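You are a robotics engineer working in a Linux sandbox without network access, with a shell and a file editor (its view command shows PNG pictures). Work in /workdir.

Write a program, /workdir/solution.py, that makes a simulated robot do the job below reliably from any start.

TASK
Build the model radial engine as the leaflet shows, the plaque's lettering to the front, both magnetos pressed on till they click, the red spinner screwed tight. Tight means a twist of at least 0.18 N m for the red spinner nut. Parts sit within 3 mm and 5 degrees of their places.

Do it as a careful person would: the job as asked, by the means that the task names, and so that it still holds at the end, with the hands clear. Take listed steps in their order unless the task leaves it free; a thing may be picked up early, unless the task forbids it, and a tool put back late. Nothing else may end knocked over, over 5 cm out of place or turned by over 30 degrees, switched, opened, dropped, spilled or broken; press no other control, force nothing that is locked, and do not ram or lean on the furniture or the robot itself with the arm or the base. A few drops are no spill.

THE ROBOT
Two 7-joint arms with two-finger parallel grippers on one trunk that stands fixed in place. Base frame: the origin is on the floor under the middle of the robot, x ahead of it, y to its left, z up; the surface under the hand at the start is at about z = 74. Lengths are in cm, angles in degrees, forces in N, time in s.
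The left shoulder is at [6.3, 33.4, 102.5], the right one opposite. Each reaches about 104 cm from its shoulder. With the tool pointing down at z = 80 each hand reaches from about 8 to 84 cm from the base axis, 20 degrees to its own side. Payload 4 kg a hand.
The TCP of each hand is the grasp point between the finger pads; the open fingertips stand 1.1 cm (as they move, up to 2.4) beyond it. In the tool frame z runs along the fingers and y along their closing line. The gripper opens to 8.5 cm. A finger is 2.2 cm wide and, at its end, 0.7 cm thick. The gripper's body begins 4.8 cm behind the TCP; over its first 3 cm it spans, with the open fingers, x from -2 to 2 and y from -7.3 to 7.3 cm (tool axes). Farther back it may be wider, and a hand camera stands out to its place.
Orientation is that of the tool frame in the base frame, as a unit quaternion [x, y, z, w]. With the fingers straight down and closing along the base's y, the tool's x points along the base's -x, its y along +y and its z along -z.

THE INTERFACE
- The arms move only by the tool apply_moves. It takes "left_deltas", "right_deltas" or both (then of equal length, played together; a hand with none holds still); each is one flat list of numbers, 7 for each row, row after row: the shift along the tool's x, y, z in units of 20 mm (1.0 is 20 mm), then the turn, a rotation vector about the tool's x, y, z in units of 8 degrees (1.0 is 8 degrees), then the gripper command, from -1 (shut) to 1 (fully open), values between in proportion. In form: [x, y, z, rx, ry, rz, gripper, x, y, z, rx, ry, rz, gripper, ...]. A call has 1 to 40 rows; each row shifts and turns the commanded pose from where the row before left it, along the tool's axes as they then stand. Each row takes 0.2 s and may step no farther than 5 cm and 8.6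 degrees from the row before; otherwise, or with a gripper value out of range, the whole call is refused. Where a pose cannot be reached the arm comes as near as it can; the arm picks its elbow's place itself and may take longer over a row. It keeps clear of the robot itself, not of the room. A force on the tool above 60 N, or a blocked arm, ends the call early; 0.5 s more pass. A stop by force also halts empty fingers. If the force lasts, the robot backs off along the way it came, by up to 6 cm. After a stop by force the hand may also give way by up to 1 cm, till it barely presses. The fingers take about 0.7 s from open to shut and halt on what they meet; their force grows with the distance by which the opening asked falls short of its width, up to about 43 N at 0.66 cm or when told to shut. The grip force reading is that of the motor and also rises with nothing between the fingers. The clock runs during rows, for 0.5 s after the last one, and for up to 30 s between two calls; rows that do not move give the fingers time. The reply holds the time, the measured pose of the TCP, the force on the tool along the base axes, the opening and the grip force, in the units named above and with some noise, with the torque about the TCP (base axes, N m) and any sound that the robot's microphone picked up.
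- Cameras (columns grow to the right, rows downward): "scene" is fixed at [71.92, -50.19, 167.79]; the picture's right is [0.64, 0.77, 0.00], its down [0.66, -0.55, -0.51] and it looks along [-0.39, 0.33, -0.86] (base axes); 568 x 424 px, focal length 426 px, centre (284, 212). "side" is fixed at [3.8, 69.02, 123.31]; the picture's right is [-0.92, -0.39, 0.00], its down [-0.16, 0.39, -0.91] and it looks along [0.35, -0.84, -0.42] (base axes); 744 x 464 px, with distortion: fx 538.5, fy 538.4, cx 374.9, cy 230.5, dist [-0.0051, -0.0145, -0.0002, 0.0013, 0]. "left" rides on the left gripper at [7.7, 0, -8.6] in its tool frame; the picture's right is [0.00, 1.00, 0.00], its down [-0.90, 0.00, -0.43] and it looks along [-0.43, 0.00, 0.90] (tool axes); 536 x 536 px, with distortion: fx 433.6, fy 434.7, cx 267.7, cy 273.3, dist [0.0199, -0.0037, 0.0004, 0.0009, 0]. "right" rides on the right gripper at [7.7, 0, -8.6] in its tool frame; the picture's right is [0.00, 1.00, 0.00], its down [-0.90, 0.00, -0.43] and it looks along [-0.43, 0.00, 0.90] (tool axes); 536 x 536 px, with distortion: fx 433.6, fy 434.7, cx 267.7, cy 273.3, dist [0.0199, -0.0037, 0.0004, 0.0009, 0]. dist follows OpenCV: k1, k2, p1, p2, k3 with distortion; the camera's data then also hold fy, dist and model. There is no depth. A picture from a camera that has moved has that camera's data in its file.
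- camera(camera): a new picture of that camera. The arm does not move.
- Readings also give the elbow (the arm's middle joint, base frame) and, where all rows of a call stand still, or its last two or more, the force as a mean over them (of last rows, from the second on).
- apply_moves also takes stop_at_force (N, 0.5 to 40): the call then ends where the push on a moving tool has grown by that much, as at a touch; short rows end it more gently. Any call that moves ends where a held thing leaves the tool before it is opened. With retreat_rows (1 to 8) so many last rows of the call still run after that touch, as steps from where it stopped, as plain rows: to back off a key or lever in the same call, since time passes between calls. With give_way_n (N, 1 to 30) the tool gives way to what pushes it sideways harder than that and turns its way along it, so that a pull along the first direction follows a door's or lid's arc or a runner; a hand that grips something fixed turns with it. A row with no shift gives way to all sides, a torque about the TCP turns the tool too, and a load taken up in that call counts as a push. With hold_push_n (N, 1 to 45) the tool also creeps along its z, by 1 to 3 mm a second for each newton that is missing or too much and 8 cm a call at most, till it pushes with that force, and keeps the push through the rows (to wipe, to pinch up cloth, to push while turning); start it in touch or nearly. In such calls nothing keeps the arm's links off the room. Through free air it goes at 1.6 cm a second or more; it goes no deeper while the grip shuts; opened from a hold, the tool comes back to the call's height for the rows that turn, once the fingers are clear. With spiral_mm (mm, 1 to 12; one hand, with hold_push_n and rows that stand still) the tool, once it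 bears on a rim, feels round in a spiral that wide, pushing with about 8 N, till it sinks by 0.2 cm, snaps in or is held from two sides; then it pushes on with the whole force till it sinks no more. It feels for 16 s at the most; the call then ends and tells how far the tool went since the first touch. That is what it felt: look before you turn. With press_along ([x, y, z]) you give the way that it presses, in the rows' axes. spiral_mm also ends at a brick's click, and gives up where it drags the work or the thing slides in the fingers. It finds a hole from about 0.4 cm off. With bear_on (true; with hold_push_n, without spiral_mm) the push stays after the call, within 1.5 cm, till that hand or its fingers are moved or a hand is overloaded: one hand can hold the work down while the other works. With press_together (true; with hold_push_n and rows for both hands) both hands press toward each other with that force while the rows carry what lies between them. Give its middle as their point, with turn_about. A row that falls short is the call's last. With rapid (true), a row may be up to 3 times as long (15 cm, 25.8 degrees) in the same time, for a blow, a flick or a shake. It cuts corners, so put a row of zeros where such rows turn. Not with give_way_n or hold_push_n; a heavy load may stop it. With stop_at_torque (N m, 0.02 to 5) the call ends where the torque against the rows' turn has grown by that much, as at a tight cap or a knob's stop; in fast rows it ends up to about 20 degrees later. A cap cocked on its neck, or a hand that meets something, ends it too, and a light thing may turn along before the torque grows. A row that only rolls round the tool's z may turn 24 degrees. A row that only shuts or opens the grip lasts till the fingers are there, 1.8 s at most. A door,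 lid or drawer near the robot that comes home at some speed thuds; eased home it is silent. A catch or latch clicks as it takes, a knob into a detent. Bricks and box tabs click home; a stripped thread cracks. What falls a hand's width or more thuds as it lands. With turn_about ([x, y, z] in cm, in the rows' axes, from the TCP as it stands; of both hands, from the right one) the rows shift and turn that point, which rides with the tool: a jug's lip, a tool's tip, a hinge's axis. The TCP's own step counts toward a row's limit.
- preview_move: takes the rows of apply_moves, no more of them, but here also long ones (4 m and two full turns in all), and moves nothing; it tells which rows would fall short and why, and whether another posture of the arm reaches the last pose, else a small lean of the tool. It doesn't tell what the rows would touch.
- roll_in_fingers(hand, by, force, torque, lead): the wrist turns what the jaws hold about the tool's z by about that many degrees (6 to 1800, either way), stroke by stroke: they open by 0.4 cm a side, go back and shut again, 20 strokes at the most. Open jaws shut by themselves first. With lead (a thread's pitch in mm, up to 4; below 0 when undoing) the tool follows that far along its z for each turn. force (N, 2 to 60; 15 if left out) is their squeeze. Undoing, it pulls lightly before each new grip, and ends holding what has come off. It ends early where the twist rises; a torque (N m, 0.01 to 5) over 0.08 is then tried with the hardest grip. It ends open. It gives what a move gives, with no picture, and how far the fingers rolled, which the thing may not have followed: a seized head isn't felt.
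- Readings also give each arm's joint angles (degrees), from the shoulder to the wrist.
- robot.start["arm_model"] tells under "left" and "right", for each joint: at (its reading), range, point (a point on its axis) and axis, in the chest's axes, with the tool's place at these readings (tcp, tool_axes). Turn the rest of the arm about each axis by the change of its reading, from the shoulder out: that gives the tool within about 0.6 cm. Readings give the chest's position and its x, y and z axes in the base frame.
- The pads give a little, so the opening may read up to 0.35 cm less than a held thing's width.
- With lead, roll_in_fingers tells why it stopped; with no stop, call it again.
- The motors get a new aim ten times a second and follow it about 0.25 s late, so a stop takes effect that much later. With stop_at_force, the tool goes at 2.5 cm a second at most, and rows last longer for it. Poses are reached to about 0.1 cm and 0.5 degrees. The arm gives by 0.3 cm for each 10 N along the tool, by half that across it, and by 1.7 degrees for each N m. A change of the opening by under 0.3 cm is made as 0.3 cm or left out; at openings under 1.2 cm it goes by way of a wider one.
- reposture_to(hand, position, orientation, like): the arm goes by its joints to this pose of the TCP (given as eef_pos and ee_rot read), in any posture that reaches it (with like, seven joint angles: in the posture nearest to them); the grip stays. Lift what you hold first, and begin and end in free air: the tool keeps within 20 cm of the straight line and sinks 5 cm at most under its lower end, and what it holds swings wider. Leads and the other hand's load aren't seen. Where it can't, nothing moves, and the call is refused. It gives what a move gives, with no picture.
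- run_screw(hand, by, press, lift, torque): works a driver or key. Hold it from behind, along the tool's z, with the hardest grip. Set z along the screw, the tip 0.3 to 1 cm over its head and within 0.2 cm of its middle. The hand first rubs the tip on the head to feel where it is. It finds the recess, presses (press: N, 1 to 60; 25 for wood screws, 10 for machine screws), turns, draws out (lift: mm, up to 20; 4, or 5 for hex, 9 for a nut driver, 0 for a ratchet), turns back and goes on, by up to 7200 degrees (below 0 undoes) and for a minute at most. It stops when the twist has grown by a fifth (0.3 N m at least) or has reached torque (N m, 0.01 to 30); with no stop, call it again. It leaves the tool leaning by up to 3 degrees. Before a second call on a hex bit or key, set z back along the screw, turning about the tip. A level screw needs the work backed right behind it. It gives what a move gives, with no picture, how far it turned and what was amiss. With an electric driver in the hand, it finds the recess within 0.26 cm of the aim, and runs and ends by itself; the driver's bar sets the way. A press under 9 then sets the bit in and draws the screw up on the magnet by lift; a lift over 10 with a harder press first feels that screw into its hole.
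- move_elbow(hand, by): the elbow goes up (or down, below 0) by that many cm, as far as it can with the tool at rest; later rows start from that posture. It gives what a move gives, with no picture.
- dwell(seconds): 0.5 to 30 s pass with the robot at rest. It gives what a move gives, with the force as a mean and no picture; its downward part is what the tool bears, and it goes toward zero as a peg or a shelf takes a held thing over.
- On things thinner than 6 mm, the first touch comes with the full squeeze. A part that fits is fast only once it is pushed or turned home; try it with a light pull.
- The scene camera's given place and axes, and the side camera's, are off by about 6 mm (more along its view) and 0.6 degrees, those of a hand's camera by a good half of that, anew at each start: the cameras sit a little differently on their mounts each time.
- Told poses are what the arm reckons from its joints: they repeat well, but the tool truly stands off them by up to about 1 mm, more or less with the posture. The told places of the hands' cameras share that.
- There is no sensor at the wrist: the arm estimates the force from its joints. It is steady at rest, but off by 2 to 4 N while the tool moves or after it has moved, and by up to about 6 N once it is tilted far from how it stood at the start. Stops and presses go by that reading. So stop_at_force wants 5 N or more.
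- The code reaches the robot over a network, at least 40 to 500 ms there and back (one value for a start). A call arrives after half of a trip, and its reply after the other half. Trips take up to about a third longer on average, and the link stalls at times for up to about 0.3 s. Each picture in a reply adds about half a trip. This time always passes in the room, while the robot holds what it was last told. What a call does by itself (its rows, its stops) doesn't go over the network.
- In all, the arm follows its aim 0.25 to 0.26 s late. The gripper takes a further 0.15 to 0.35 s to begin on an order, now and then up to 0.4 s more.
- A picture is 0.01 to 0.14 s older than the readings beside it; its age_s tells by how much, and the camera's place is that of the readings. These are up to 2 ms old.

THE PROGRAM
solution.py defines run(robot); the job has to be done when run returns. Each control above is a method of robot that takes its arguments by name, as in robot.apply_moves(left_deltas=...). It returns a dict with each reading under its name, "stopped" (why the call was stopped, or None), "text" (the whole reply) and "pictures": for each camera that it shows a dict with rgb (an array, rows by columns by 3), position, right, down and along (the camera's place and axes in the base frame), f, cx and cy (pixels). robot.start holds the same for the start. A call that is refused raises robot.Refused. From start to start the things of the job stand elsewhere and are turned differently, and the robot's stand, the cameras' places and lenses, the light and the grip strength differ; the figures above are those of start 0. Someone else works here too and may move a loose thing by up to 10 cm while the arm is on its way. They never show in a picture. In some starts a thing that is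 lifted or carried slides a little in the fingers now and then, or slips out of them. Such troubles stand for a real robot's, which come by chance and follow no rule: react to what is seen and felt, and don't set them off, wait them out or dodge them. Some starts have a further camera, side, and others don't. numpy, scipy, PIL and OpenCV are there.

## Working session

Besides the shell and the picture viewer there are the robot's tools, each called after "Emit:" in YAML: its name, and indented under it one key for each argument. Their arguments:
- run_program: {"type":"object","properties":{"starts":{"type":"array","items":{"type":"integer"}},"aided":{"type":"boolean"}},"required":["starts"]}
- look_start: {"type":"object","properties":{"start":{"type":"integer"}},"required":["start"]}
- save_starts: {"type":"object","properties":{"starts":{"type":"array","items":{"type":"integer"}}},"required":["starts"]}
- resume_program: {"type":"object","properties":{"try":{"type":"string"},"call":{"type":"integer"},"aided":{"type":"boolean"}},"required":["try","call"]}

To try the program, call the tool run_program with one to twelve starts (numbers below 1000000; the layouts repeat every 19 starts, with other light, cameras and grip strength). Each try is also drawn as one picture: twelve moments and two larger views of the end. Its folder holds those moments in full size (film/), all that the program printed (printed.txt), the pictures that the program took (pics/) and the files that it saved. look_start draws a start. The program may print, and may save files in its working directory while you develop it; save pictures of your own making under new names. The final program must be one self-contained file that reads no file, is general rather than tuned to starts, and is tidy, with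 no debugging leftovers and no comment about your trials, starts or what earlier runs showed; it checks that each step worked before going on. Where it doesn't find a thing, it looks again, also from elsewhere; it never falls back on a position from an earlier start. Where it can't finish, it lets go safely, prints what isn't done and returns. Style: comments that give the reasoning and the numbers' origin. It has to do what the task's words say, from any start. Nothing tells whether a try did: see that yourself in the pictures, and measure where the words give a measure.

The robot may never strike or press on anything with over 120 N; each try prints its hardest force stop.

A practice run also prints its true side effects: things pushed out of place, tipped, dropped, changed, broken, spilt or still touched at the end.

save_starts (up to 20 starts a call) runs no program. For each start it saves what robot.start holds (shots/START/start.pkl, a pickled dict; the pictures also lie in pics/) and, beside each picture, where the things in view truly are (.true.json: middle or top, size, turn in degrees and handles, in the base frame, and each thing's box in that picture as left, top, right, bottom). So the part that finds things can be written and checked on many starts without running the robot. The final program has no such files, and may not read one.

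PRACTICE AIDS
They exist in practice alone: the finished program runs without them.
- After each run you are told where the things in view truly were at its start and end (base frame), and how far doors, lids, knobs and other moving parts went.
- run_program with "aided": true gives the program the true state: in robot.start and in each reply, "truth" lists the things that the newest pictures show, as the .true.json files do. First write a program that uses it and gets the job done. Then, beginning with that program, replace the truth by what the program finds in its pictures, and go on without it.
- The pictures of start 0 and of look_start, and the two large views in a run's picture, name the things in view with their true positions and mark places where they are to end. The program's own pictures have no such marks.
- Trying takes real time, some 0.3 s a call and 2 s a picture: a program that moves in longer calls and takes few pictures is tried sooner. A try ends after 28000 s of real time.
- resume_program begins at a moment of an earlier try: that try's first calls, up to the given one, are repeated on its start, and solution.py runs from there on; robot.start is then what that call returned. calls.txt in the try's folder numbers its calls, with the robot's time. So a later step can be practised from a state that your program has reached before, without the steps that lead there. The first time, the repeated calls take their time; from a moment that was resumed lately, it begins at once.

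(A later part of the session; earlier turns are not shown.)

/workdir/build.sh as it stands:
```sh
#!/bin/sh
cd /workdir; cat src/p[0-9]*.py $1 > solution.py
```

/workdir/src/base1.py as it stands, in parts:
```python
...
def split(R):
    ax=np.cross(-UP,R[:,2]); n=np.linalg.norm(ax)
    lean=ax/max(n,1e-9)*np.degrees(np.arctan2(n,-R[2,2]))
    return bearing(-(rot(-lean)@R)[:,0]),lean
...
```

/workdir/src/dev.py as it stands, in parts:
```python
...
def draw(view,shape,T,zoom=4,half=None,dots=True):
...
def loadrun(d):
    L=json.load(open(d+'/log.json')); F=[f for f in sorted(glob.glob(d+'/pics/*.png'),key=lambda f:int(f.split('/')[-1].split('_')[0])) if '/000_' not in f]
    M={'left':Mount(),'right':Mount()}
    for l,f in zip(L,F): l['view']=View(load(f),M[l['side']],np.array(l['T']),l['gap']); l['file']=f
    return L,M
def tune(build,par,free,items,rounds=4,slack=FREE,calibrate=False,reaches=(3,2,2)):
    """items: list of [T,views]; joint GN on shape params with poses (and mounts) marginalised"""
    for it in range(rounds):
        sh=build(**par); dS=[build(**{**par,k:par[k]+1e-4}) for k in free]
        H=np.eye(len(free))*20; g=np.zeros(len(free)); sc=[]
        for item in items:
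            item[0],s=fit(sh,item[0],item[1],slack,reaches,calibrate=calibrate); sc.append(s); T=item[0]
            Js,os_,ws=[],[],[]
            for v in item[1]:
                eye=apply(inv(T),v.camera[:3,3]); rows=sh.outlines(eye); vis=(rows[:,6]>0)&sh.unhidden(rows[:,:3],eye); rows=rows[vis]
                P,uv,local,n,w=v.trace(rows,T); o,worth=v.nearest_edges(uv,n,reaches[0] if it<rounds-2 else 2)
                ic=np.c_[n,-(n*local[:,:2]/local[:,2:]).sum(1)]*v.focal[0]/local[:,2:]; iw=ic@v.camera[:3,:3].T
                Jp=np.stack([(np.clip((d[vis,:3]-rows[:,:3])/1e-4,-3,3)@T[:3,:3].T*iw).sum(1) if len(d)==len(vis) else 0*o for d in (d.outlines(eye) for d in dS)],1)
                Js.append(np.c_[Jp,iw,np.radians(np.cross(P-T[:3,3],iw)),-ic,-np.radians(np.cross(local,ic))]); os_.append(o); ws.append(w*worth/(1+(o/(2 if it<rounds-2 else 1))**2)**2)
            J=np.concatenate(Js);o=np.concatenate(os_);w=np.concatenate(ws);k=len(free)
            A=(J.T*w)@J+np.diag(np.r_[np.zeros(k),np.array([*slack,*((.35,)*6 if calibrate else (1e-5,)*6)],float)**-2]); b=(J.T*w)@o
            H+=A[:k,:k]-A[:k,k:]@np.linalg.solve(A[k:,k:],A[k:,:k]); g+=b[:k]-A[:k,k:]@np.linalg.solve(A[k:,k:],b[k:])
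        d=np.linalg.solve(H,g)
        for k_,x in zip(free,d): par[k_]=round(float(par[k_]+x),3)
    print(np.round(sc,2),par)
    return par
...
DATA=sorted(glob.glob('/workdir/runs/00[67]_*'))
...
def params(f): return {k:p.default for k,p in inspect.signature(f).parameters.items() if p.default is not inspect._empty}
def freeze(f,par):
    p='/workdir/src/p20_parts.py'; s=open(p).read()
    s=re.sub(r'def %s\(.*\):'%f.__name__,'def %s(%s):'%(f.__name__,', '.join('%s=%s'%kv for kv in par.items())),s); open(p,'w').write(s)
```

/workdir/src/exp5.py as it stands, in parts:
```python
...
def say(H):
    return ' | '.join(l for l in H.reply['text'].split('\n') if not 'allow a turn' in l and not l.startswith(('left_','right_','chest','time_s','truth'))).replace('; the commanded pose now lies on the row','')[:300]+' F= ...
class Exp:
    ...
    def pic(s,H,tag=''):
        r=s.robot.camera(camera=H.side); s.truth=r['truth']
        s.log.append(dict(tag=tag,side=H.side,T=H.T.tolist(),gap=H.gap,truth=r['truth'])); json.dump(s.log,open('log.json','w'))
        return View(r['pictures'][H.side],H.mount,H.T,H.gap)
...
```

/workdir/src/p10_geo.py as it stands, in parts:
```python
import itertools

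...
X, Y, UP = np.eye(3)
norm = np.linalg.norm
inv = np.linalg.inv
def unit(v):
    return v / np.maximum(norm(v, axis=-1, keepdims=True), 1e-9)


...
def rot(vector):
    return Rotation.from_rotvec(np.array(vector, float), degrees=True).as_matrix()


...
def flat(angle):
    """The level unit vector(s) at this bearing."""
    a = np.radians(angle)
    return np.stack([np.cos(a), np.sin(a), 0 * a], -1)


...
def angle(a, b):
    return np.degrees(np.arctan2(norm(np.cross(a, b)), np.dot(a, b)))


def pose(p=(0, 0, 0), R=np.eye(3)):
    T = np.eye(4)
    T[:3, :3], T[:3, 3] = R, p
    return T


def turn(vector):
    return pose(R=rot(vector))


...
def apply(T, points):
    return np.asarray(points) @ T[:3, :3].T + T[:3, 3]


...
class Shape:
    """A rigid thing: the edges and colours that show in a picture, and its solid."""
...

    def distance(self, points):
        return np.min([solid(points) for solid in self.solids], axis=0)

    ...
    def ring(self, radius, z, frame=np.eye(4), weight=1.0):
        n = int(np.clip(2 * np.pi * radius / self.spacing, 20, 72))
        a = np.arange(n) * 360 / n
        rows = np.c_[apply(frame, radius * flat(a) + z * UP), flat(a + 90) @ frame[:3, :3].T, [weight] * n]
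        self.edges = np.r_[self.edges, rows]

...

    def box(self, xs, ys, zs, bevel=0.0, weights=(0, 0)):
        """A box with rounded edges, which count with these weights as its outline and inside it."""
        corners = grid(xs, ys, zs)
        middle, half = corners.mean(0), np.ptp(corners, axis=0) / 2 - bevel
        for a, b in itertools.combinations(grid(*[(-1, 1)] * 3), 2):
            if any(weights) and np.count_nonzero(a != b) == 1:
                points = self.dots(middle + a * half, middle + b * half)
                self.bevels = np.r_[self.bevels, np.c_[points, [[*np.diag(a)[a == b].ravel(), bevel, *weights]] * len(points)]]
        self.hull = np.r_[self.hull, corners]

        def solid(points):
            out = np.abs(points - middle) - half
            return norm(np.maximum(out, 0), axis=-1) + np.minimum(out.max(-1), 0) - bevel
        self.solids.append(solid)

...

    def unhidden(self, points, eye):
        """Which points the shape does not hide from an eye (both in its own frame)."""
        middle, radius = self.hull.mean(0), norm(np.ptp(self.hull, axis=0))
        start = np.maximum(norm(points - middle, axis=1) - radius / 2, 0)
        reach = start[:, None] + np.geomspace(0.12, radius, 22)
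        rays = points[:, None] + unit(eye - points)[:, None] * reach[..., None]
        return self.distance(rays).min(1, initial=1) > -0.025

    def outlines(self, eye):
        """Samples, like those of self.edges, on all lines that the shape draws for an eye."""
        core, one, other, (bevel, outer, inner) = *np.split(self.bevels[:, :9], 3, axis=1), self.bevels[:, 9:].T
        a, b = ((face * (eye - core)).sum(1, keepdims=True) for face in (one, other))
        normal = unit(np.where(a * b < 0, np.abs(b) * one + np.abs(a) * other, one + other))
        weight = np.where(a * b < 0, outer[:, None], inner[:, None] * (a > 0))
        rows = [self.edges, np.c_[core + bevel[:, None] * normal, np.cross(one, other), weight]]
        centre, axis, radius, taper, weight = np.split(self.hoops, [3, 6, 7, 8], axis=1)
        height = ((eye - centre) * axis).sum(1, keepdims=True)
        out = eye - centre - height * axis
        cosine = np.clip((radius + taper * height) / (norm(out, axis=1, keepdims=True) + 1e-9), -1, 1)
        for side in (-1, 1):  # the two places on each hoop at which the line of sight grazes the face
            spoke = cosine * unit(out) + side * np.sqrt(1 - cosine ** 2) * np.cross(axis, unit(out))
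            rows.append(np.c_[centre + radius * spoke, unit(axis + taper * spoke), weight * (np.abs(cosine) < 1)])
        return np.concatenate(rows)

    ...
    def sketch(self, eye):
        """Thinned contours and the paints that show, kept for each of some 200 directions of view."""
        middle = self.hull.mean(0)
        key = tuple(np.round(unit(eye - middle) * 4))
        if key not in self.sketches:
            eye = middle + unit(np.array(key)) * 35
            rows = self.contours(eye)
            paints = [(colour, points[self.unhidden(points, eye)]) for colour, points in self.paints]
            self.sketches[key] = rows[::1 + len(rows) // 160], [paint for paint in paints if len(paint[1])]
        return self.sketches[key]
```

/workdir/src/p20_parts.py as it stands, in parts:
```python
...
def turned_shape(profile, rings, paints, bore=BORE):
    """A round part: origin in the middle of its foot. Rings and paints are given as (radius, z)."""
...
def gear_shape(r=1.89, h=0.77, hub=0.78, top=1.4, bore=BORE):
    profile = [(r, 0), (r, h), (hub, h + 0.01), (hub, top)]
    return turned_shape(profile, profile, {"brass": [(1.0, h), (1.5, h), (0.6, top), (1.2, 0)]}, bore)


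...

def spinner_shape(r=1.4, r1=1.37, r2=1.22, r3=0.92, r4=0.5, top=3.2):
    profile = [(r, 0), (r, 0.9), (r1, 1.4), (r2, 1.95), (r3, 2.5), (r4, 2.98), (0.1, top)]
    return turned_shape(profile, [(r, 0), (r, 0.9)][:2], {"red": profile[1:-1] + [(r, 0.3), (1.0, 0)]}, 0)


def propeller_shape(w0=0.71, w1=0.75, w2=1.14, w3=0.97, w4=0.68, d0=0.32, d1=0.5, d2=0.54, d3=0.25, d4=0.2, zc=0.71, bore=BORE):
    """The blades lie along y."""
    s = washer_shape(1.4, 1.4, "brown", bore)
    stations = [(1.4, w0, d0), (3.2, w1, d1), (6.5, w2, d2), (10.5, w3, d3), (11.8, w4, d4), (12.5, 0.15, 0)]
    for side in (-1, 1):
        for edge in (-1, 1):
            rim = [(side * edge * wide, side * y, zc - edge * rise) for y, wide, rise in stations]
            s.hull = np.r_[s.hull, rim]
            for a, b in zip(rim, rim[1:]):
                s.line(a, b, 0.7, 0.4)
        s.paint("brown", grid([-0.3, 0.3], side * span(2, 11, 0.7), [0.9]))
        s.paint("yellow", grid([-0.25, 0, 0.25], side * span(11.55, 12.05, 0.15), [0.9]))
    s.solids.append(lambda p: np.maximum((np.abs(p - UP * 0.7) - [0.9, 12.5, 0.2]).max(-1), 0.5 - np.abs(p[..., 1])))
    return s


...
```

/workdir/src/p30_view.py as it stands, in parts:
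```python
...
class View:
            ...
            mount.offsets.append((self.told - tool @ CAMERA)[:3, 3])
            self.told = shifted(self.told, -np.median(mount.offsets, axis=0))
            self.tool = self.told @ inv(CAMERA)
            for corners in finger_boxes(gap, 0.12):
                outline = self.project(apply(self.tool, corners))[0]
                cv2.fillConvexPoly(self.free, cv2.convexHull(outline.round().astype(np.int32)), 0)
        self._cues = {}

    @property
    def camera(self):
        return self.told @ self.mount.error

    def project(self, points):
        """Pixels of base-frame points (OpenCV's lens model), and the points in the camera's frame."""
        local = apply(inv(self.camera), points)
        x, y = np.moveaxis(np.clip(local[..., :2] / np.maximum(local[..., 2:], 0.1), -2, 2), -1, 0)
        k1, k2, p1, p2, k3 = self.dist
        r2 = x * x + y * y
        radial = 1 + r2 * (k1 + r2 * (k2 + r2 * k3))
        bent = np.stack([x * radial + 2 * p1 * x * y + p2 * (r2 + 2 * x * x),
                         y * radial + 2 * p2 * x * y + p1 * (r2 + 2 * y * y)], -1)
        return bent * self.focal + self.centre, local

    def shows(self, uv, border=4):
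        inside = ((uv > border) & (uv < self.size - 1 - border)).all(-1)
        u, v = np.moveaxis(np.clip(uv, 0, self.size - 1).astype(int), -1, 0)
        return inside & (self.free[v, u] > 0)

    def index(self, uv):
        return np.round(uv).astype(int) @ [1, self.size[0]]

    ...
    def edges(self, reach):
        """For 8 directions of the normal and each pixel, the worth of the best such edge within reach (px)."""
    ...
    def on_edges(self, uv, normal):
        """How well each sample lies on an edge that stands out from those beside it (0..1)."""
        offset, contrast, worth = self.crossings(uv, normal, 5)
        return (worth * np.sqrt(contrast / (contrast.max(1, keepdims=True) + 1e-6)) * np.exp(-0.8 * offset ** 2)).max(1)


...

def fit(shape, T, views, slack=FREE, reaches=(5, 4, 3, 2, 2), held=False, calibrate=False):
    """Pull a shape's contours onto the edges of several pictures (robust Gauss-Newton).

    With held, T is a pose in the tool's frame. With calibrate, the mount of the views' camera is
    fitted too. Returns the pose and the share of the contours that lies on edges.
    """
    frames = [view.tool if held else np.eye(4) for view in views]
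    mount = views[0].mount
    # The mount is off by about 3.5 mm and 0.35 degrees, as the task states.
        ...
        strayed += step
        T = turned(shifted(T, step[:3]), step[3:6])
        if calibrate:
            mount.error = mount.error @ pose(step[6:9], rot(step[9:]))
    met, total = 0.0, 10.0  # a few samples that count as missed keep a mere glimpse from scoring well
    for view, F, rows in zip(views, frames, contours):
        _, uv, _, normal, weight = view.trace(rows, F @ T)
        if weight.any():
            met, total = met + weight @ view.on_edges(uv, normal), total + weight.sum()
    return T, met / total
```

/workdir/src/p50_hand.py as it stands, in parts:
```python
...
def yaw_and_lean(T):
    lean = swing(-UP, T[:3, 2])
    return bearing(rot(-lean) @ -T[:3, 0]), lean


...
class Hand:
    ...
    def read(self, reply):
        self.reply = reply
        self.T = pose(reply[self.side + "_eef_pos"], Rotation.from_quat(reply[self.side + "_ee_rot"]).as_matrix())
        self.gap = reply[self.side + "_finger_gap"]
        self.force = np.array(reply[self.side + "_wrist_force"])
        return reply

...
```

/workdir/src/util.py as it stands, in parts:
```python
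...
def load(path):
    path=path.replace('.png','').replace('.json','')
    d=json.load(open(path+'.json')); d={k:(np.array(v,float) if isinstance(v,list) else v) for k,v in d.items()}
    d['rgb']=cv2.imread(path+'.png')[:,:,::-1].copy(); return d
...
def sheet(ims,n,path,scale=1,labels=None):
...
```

```bash
cd /workdir; grep -E '^[0-9] ' runs/014_start38/printed.txt | cut -c1-260; python3 - <<'E'
exec(open('/workdir/src/dev.py').read())
F=sorted(glob.glob('runs/014_start38/pics/*right.png')); print(F)
sheet([load(f)['rgb'][100:460,90:450] for f in (F[-8],F[-5],F[-1])],3,'v/a.png')
E
```

```text
0 551.5 [ 34.45 -12.27  96.31] 179.65622635423998 4.16 [-0.1, 0.23, 0.03] [-0.    0.03 19.59] 0.481783383418804 fingers rolled: 360.0 | strokes: 3 F=[0.3 0.  0.9]
1 585.0 [ 34.47 -12.3   96.23] 179.5416362084918 4.16 [0.02, 0.42, 0.05] [-0.01  0.05 19.47] 0.48707746305618704 fingers rolled: 360.0 | strokes: 4 F=[ 1.5 -0.4  0.6]
2 618.7 [ 34.5  -12.32  96.14] 179.5416362084918 4.16 [-0.08, 0.39, -0.05] [-0.01  0.03 19.29] 0.48116317423011246 fingers rolled: 360.0 | strokes: 4 F=[ 1.8 -0.2 -0.8]
3 652.1 [ 34.52 -12.33  96.04] 179.5416362084918 4.16 [-0.11, 0.42, -0.08] [-0.01  0.02 19.16] 0.4831905231911892 fingers rolled: 360.0 | strokes: 4 F=[ 1.2  0.3 -0.2]
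4 685.7 [ 34.52 -12.37  96.  ] 179.31245889625706 4.16 [0.0, 0.3, -0.02] [-0.02  0.01 19.05] 0.47124991189923526 fingers rolled: 360.0 | strokes: 4 F=[ 0.4 -0.2  0.1]
5 719.2 [ 34.5  -12.37  95.86] 179.31245889625706 4.16 [0.01, 0.25, -0.11] [-0.01  0.02 18.91] 0.46431037072885895 fingers rolled: 360.0 | strokes: 4 F=[ 1.1 -0.2 -0.4]
6 732.9 [ 34.5  -12.35  95.88] 162.0368614013769 4.16 [-0.05, 0.16, -0.05] [-0.01  0.02 18.05] 0.531358733842856 fingers rolled: 2.0 | strokes: 2 | stopped: the twist at the wrist rose to the torque asked for F=[ 0.9  0.1 -0.5]
7 746.0 [ 34.51 -12.34  95.89] 158.3241791075977 4.16 [-0.09, 0.31, -0.01] [-0.01  0.03 17.96] 0.5514809105369469 fingers rolled: 2.0 | strokes: 2 | stopped: the twist at the wrist rose to the torque asked for F=[1.9 0.4 0. ]
['runs/014_start38/pics/280_right.png', 'runs/014_start38/pics/283_right.png', 'runs/014_start38/pics/286_right.png', 'runs/014_start38/pics/289_right.png', 'runs/014_start38/pics/292_right.png', 'runs/014_start38/pics/294_right.png', 'runs/014_start38/pics/297_right.png', 'runs/014_start38/pics/299_right.png', 'runs/014_start38/pics/301_right.png']
```

View /workdir/v/a.png

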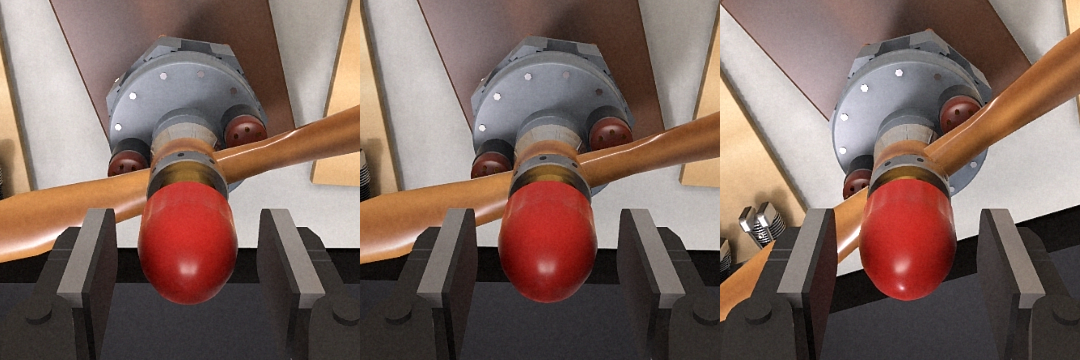

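```bash
cd /workdir; tail -2 runs/014_start38/calls.txt; cat src/exph.py > src/exp5.py; cat >> src/exp5.py <<'E'
def run(robot):
    e=Exp(robot); L,R=e.L,e.R; up=lambda z:pose(UP*z)
    e.S[R]=S=pose([34.54,-12.30,74.065],rot(UP*17.42)); R.mount.error=pose([-.2103,.510,.325],rot(np.degrees([-.00262,-.00467,.00081])))
    R.command=-1.; P=S@up(19.62)
    for tq in (.3,.35,.4,.5,.6,.8,1.):
        R.read(robot.roll_in_fingers(hand='right',by=60,force=15,lead=1.25,torque=tq)); v=e.pic(R,'r')
        print(tq,R.reply['time_s'],R.T[:3,3],round(yaw_and_lean(R.T)[0],1),R.gap,R.reply['right_moment'],say(R),[(t['name'],t['yaw']) for t in e.truth if t['name'] in ('engine stand','wooden propeller')])
E
./build.sh src/exp5.py
```

```text
252 746.0 s roll_in_fingers
253 746.3 s camera
```

Emit:
resume_program:
  try: "014_start38"
  call: 251
  aided: true

```text
start 38: the program ran to its end; ended at 826 s after 14 calls; force stops 0; side effects: none; picture: runs/015_start38/film.png
truly, at the start (base frame, cm): engine stand middle [37.4, -11.4, 83.9], turned 109.0 degrees; engine cylinder middle [29.0, 15.3, 76.3], turned -19.0 degrees; engine cylinder middle [25.9, 8.6, 76.2], turned -30.0 degrees; engine cylinder middle [26.8, 2.5, 76.2], turned -4.0 degrees; engine cylinder middle [38.0, 21.7, 76.3], turned 2.0 degrees; engine cylinder middle [44.3, 10.3, 76.3], turned -81.0 degrees; engine cylinder middle [40.8, 28.8, 75.3], turned 4.0 degrees; engine cylinder middle [38.8, 11.5, 76.3], turned 64.0 degrees; brass plaque middle [47.5, 9.0, 76.2], turned -88.0 degrees; cam gear middle [45.0, -36.8, 75.6], turned 178.0 degrees; front cover middle [44.5, -28.8, 76.3], turned -94.0 degrees; nose case middle [43.4, -45.0, 76.0], turned -94.0 degrees; thrust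 collar middle [37.2, -39.1, 75.4], turned -121.0 degrees; wooden propeller middle [52.0, -36.8, 75.6], turned -94.0 degrees; hub plate middle [34.7, -45.1, 75.3], turned -174.0 degrees; magneto middle [36.2, -26.6, 76.0], turned 73.0 degrees
truly, at the end (base frame, cm): engine stand middle [36.8, -11.5, 83.9], turned 108.0 degrees; engine cylinder middle [29.0, 15.3, 76.3], turned -19.0 degrees; engine cylinder middle [25.9, 8.6, 76.2], turned -30.0 degrees; engine cylinder middle [26.8, 2.5, 76.2], turned -4.0 degrees; engine cylinder middle [38.0, 21.7, 76.3], turned 2.0 degrees; engine cylinder middle [44.3, 10.3, 76.3], turned -81.0 degrees; engine cylinder middle [40.8, 28.8, 75.3], turned 4.0 degrees; engine cylinder middle [38.8, 11.5, 76.3], turned 64.0 degrees; brass plaque middle [47.5, 9.0, 76.2], turned -88.0 degrees; front cover middle [34.5, -12.2, 86.0], turned -72.0 degrees; nose case middle [34.5, -12.3, 88.5], turned -102.0 degrees; thrust collar middle [34.5, -12.2, 92.3], turned -132.0 degrees; wooden propeller middle [34.5, -12.3, 90.3], turned -72.0 degrees; hub plate middle [34.5, -12.3, 91.4], turned -171.0 degrees; magneto middle [33.7, -9.8, 87.6], turned 70.0 degrees; magneto middle [35.3, -14.7, 87.6], turned -97.0 degrees
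0.3 746.0 [ 34.5  -12.33  95.89] 156.8 4.16 [-0.06, 0.31, -0.02] fingers rolled: 2.0 | strokes: 2 | stopped: the twist at the wrist rose to the torque asked for F=[2. 0. 0.] [('engine stand', 108.0), ('wooden propeller', -72.0)]
0.35 758.6 [ 34.52 -12.33  95.9 ] 150.7 4.16 [0.05, 0.33, -0.02] fingers rolled: 2.0 | strokes: 2 | stopped: the twist at the wrist rose to the torque asked for F=[1.1 0.1 0.9] [('engine stand', 108.0), ('wooden propeller', -72.0)]
0.4 771.1 [ 34.53 -12.32  95.91] 145.9 4.16 [-0.01, 0.18, -0.08] fingers rolled: 1.0 | strokes: 2 | stopped: the twist at the wrist rose to the torque asked for F=[0.8 0.3 0.7] [('engine stand', 108.0), ('wooden propeller', -72.0)]
0.5 779.7 [ 34.5  -12.32  95.9 ] 85.7 4.16 [-0.16, 0.34, -0.07] fingers rolled: 60.0 | strokes: 1 F=[1.1 0.8 0.1] [('engine stand', 108.0), ('wooden propeller', -72.0)]
0.6 795.4 [ 34.5  -12.32  95.9 ] 87.3 4.16 [0.07, 0.11, -0.06] fingers rolled: 60.0 | strokes: 2 F=[-0.2 -0.6 -0.7] [('engine stand', 108.0), ('wooden propeller', -72.0)]
0.8 810.2 [ 34.5  -12.33  95.88] 88.9 4.16 [-0.2, 0.11, -0.05] fingers rolled: 60.0 | strokes: 2 F=[ 0.1  0.7 -1.9] [('engine stand', 108.0), ('wooden propeller', -72.0)]
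1.0 825.2 [ 34.5  -12.36  95.84] 89.7 4.16 [-0.2, 0.18, 0.07] fingers rolled: 60.0 | strokes: 2 F=[ 0.2  1.4 -0.4] [('engine stand', 108.0), ('wooden propeller', -72.0)]
```

```bash
cd /workdir
python3 - <<'E'
exec(open('/workdir/src/dev.py').read())
L,M=loadrun('runs/012_start38'); print([(i,l['tag']) for i,l in enumerate(L)])
L8,M8=loadrun('runs/008_start19'); print([(i,l['tag']) for i,l in enumerate(L8)][:12])
def crop(v,c,h): return cv2.resize(v.rgb[c[1]-h:c[1]+h,c[0]-h:c[0]+h],(360,360),interpolation=cv2.INTER_CUBIC)
sheet([crop(L[5]['view'],(270,265),70),crop(L[6]['view'],(270,345),100),crop(L[45]['view'],(270,265),70),crop(L8[4]['view'],(220,170),100),crop(L8[5]['view'],(270,265),100),crop(L[40]['view'],(270,265),60)],3,'v/a.png')
st=pickle.load(open('shots/0/start.pkl','rb')); print(st['arm_model']['left']['range'],st['arm_model']['right']['range'])
E
```

```text
[(0, 'stand'), (1, 'stand'), (2, 'stand'), (3, 'stand'), (4, 'cam gear'), (5, 'cam gear'), (6, 'over cam gear'), (7, 'seated cam gear'), (8, 'after cam gear'), (9, 'front cover'), (10, 'front cover'), (11, 'over front cover'), (12, 'seated front cover'), (13, 'after front cover'), (14, 'magneto'), (15, 'magneto'), (16, 'over magneto'), (17, 'seated magneto'), (18, 'after magneto'), (19, 'magneto'), (20, 'magneto'), (21, 'over magneto'), (22, 'seated magneto'), (23, 'after magneto'), (24, 'nose case'), (25, 'nose case'), (26, 'over nose case'), (27, 'seated nose case'), (28, 'after nose case'), (29, 'thrust collar'), (30, 'thrust collar'), (31, 'over thrust collar'), (32, 'seated thrust collar'), (33, 'after thrust collar'), (34, 'propeller'), (35, 'propeller'), (36, 'over propeller'), (37, 'seated propeller'), (38, 'after propeller'), (39, 'hub plate'), (40, 'hub plate'), (41, 'over hub plate'), (42, 'seated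 hub plate'), (43, 'after hub plate'), (44, 'spinner'), (45, 'spinner'), (46, 'over spinner'), (47, 'seated spinner')]
[(0, 'stand'), (1, 'stand'), (2, 'stand'), (3, 'stand'), (4, 'plaque'), (5, 'plaque'), (6, 'over plaque'), (7, 'seated plaque'), (8, 'after plaque'), (9, 'cylinder'), (10, 'cylinder'), (11, 'over cylinder')]
[[-175.0, 175.0], [-126.0, 126.0], [-175.0, 175.0], [2.0, 145.0], [-175.0, 175.0], [-117.0, 117.0], [-175.0, 175.0]] [[-175.0, 175.0], [-126.0, 126.0], [-175.0, 175.0], [2.0, 145.0], [-175.0, 175.0], [-117.0, 117.0], [-175.0, 175.0]]
```

View /workdir/v/a.png

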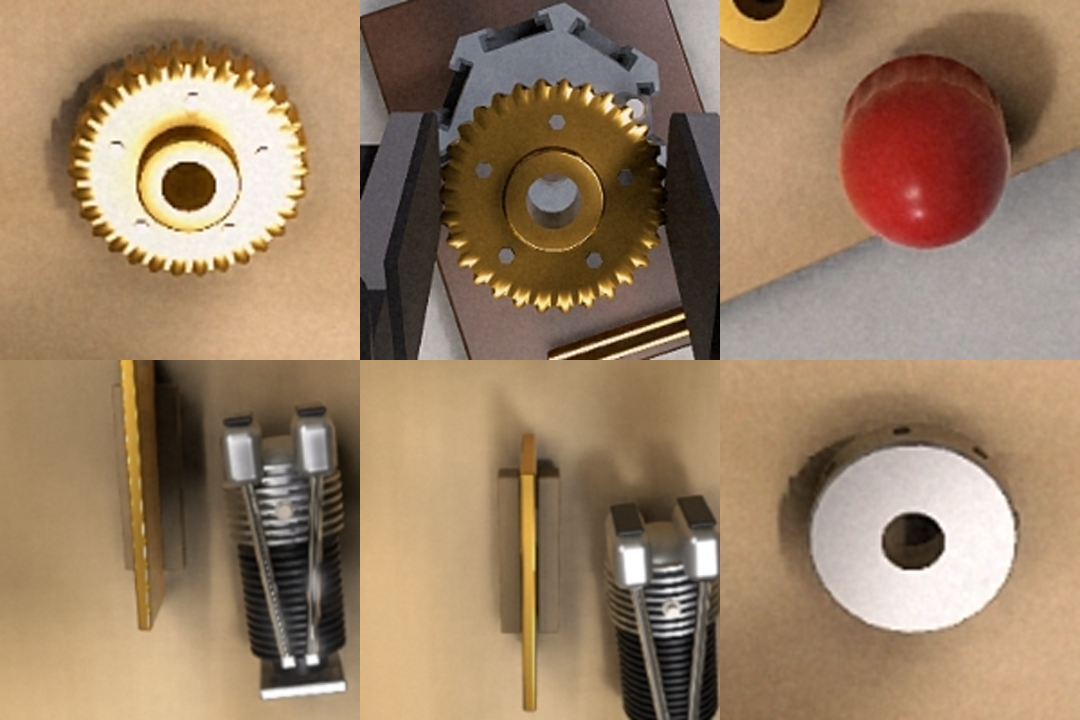

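```bash
cd /workdir; python3 - <<'E'
import re
def sub(p,a,b):
    s=open(p).read(); assert a in s,(p,a); open(p,'w').write(s.replace(a,b,1))
g='src/p10_geo.py'
sub(g,'''    def box(self, xs''','''    def dome(self, profile):
        """Rings at a profile's bends, which show only where they are the outline."""
        a = np.arange(0, 360, 7.5)
        for before, here, after in zip(profile, profile[1:], profile[2:]):
            faces = [flat(a) * dz - UP * dr for dr, dz in unit(np.diff([before, here, after], axis=0))]
            self.bevels = np.r_[self.bevels, np.c_[flat(a) * here[0] + UP * here[1], faces[0], faces[1], [(0, 1, 0)] * len(a)]]

    def box(self, xs''')
sub(g,'np.cross(one, other), weight]]','unit(np.cross(one, other)), weight]]')
sub(g,'''    def unhidden(self''','''    def add(self, other, T, drawn):
        """Take in another shape: its solid, and if drawn also its sharp edges."""
        back, middle = inv(T), apply(T, other.middle)
        self.hull = np.r_[self.hull, apply(T, other.hull)]
        self.sketches = {}
        if drawn:
            points, runs, weights = np.split(other.edges, [3, 6], axis=1)
            self.edges = np.r_[self.edges, np.c_[apply(T, points), runs @ T[:3, :3].T, weights]]

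        def solid(points):
            distance = norm(points - middle, axis=-1) - other.radius
            near = distance < 2
            distance[near] = other.distance(apply(back, points[near]))
            return distance
        self.solids.append(solid)

    def unhidden(self''')
sub(g,'''    def distance(self, points):''','''    @property
    def middle(self):
        return (self.hull.min(0) + self.hull.max(0)) / 2

    @property
    def radius(self):
        return norm(self.hull - self.middle, axis=1).max()

    def distance(self, points):''')
sub(g,'''        middle, radius = self.hull.mean(0), norm(np.ptp(self.hull, axis=0))
        start = np.maximum(norm(points - middle, axis=1) - radius / 2, 0)
        reach = start[:, None] + np.geomspace(0.12, radius, 22)
        rays = points[:, None] + unit(eye - points)[:, None] * reach[..., None]
''','''        rays = points[:, None] + unit(eye - points)[:, None] * np.geomspace(0.12, 2 * self.radius, 24)[:, None]
''')
sub(g,'''        middle = self.hull.mean(0)
        key = tuple(np.round(unit(eye - middle) * 4))
        if key not in self.sketches:
            eye = middle + unit''','''        key = tuple(np.round(unit(eye - self.middle) * 4))
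        if key not in self.sketches:
            eye = self.middle + unit''')
p='src/p20_parts.py'; s=open(p).read()
a=s.index('def spinner_shape'); b=s.index('def propeller_shape')
s=s[:a]+'''def spinner_shape(r=1.4, h=0.9, r0=1.36, r1=1.33, r2=1.22, r3=1.07, r4=0.86, r5=0.62, r6=0.33, top=3.2):
    dome = [(r0, h + 0.01), (r1, 1.4), (r2, 1.85), (r3, 2.25), (r4, 2.6), (r5, 2.9), (r6, 3.1), (0.05, top)]
    s = turned_shape([(r, 0), (r, h)] + dome, [(r, 0), (0.4, 0)], {"red": dome[:-1] + [(r, 0.3), (1.0, 0)]}, 0)
    s.dome([(r, 0), (r, h), (r0, h + 0.01)])
    s.dome(dome)
    return s


'''+s[b:]
s=s.replace('''    return turned_shape(profile, profile, {"brass": [(1.0, h), (1.5, h), (0.6, top), (1.2, 0)]}, bore)''','''    s = turned_shape(profile, profile[2:], {"brass": [(1.0, h), (1.5, h), (0.6, top), (1.2, 0)]}, bore)
    for rim in profile[:2]:
        s.ring(*rim, weight=0.4)  # the teeth make a ragged outline
    return s''')
open(p,'w').write(s)
v='src/p30_view.py'
sub(v,'''            met, total = met + weight @ view.on_edges(uv, normal), total + weight.sum()
    return T, met / total''','''            # Each picture counts by the direction that it bears out worst, so a board's edge is no match.
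            facing = weight[:, None] * ((normal @ flat(np.arange(0, 180, 30.0))[:, :2].T) ** 2 + 0.1)
            met += weight.sum() * (view.on_edges(uv, normal) @ facing / facing.sum(0)).min()
            total += weight.sum()
    return Fit(T, met / total, total)''')
sub(v,'''def fit(shape''','''Fit = collections.namedtuple("Fit", "T score size")


def fit(shape''')
sub(g,'import itertools','import collections\nimport itertools')
d='src/dev.py'
sub(d,'item[0],s=fit(','item[0],s,_=fit(')
E
cat >> src/dev.py <<'E'
def sub(p,a,b):
    p='/workdir/src/'+p; p=glob.glob(p+'*')[0]; s=open(p).read(); assert s.count(a)==1,(p,a,s.count(a)); open(p,'w').write(s.replace(a,b))
E
cat > /tmp/t.py <<'E'
exec(open('/workdir/src/dev.py').read())
cal=pickle.load(open('/tmp/cal.pkl','rb'))
items=[];boards=[]
for d in DATA:
    L,M=loadrun(d)
    for s in M: M[s].error=cal[d][s][0]
    S,B,res=pickle.load(open('/tmp/found_%s.pkl'%d[-2:],'rb'))
    T=[r[1] for r in res if r[0]=='spinner'][0]; c=T[:3,3]
    V=sorted([l['view'] for l in L if l['side']=='right' and l['view'].shows(l['view'].project(c)[0],50)],key=lambda v:norm(v.camera[:3,3]-c))[:5]
    items.append([T,V]); print(d[-2:],[round(norm(v.camera[:3,3]-c)) for v in V],round(angle(T[:3,2],UP)))
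    if len(boards)<10:
      for b in B: boards.append([pose([*b[:2,3],74.03],b[:3,:3]),[l['view'] for l in L if l['tag']=='survey']])
par=tune(spinner_shape,params(spinner_shape),['r','r0','r1','r2','r3','r4','r5','r6'],items,6)
print([(round(i[0][2,3],2),round(angle(i[0][:3,2],UP))) for i in items])
freeze(spinner_shape,par); sh=spinner_shape(**par)
def bs(a=15,b=13):
    s=Shape(.7); s.box([-a,a],[-b,b],[0,.9],0,(1,.3)); return s
tune(bs,params(bs),['a','b'],boards,4,(1,1,.01,.001,.001,5))
sheet([draw(i[1][0],sh,i[0],250) for i in items[-5:]],5,'/workdir/v/a.png')
E
OMP_NUM_THREADS=1 python3 /tmp/t.py
```

```text
20 [27, 27, 28, 46] 5
24 [24, 40, 45, 45, 46] 15
28 [39, 45, 47, 48] 8
19 [22, 47] 12
21 [17, 44, 45] 5
29 [20, 21, 44, 47] 8
30 [46, 47, 47] 14
31 [45, 46] 16
34 [17, 44, 45] 15
36 [28, 45, 45] 25
[0.28 0.7  0.24 0.43 0.64 0.67 0.61 0.66 0.42 0.18] {'r': 1.368, 'h': 0.9, 'r0': 1.353, 'r1': 1.321, 'r2': 1.231, 'r3': 1.09, 'r4': 0.887, 'r5': 0.627, 'r6': 0.389, 'top': 3.2}
[(np.float64(72.6), 9), (np.float64(74.93), 1), (np.float64(74.04), 8), (np.float64(72.33), 15), (np.float64(75.04), 1), (np.float64(74.87), 1), (np.float64(74.82), 2), (np.float64(74.92), 1), (np.float64(75.33), 8), (np.float64(74.95), 20)]
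[0.62 0.64 0.51 0.33 0.48 0.51 0.73 0.58 0.54 0.53] {'a': 14.938, 'b': 12.944}
```

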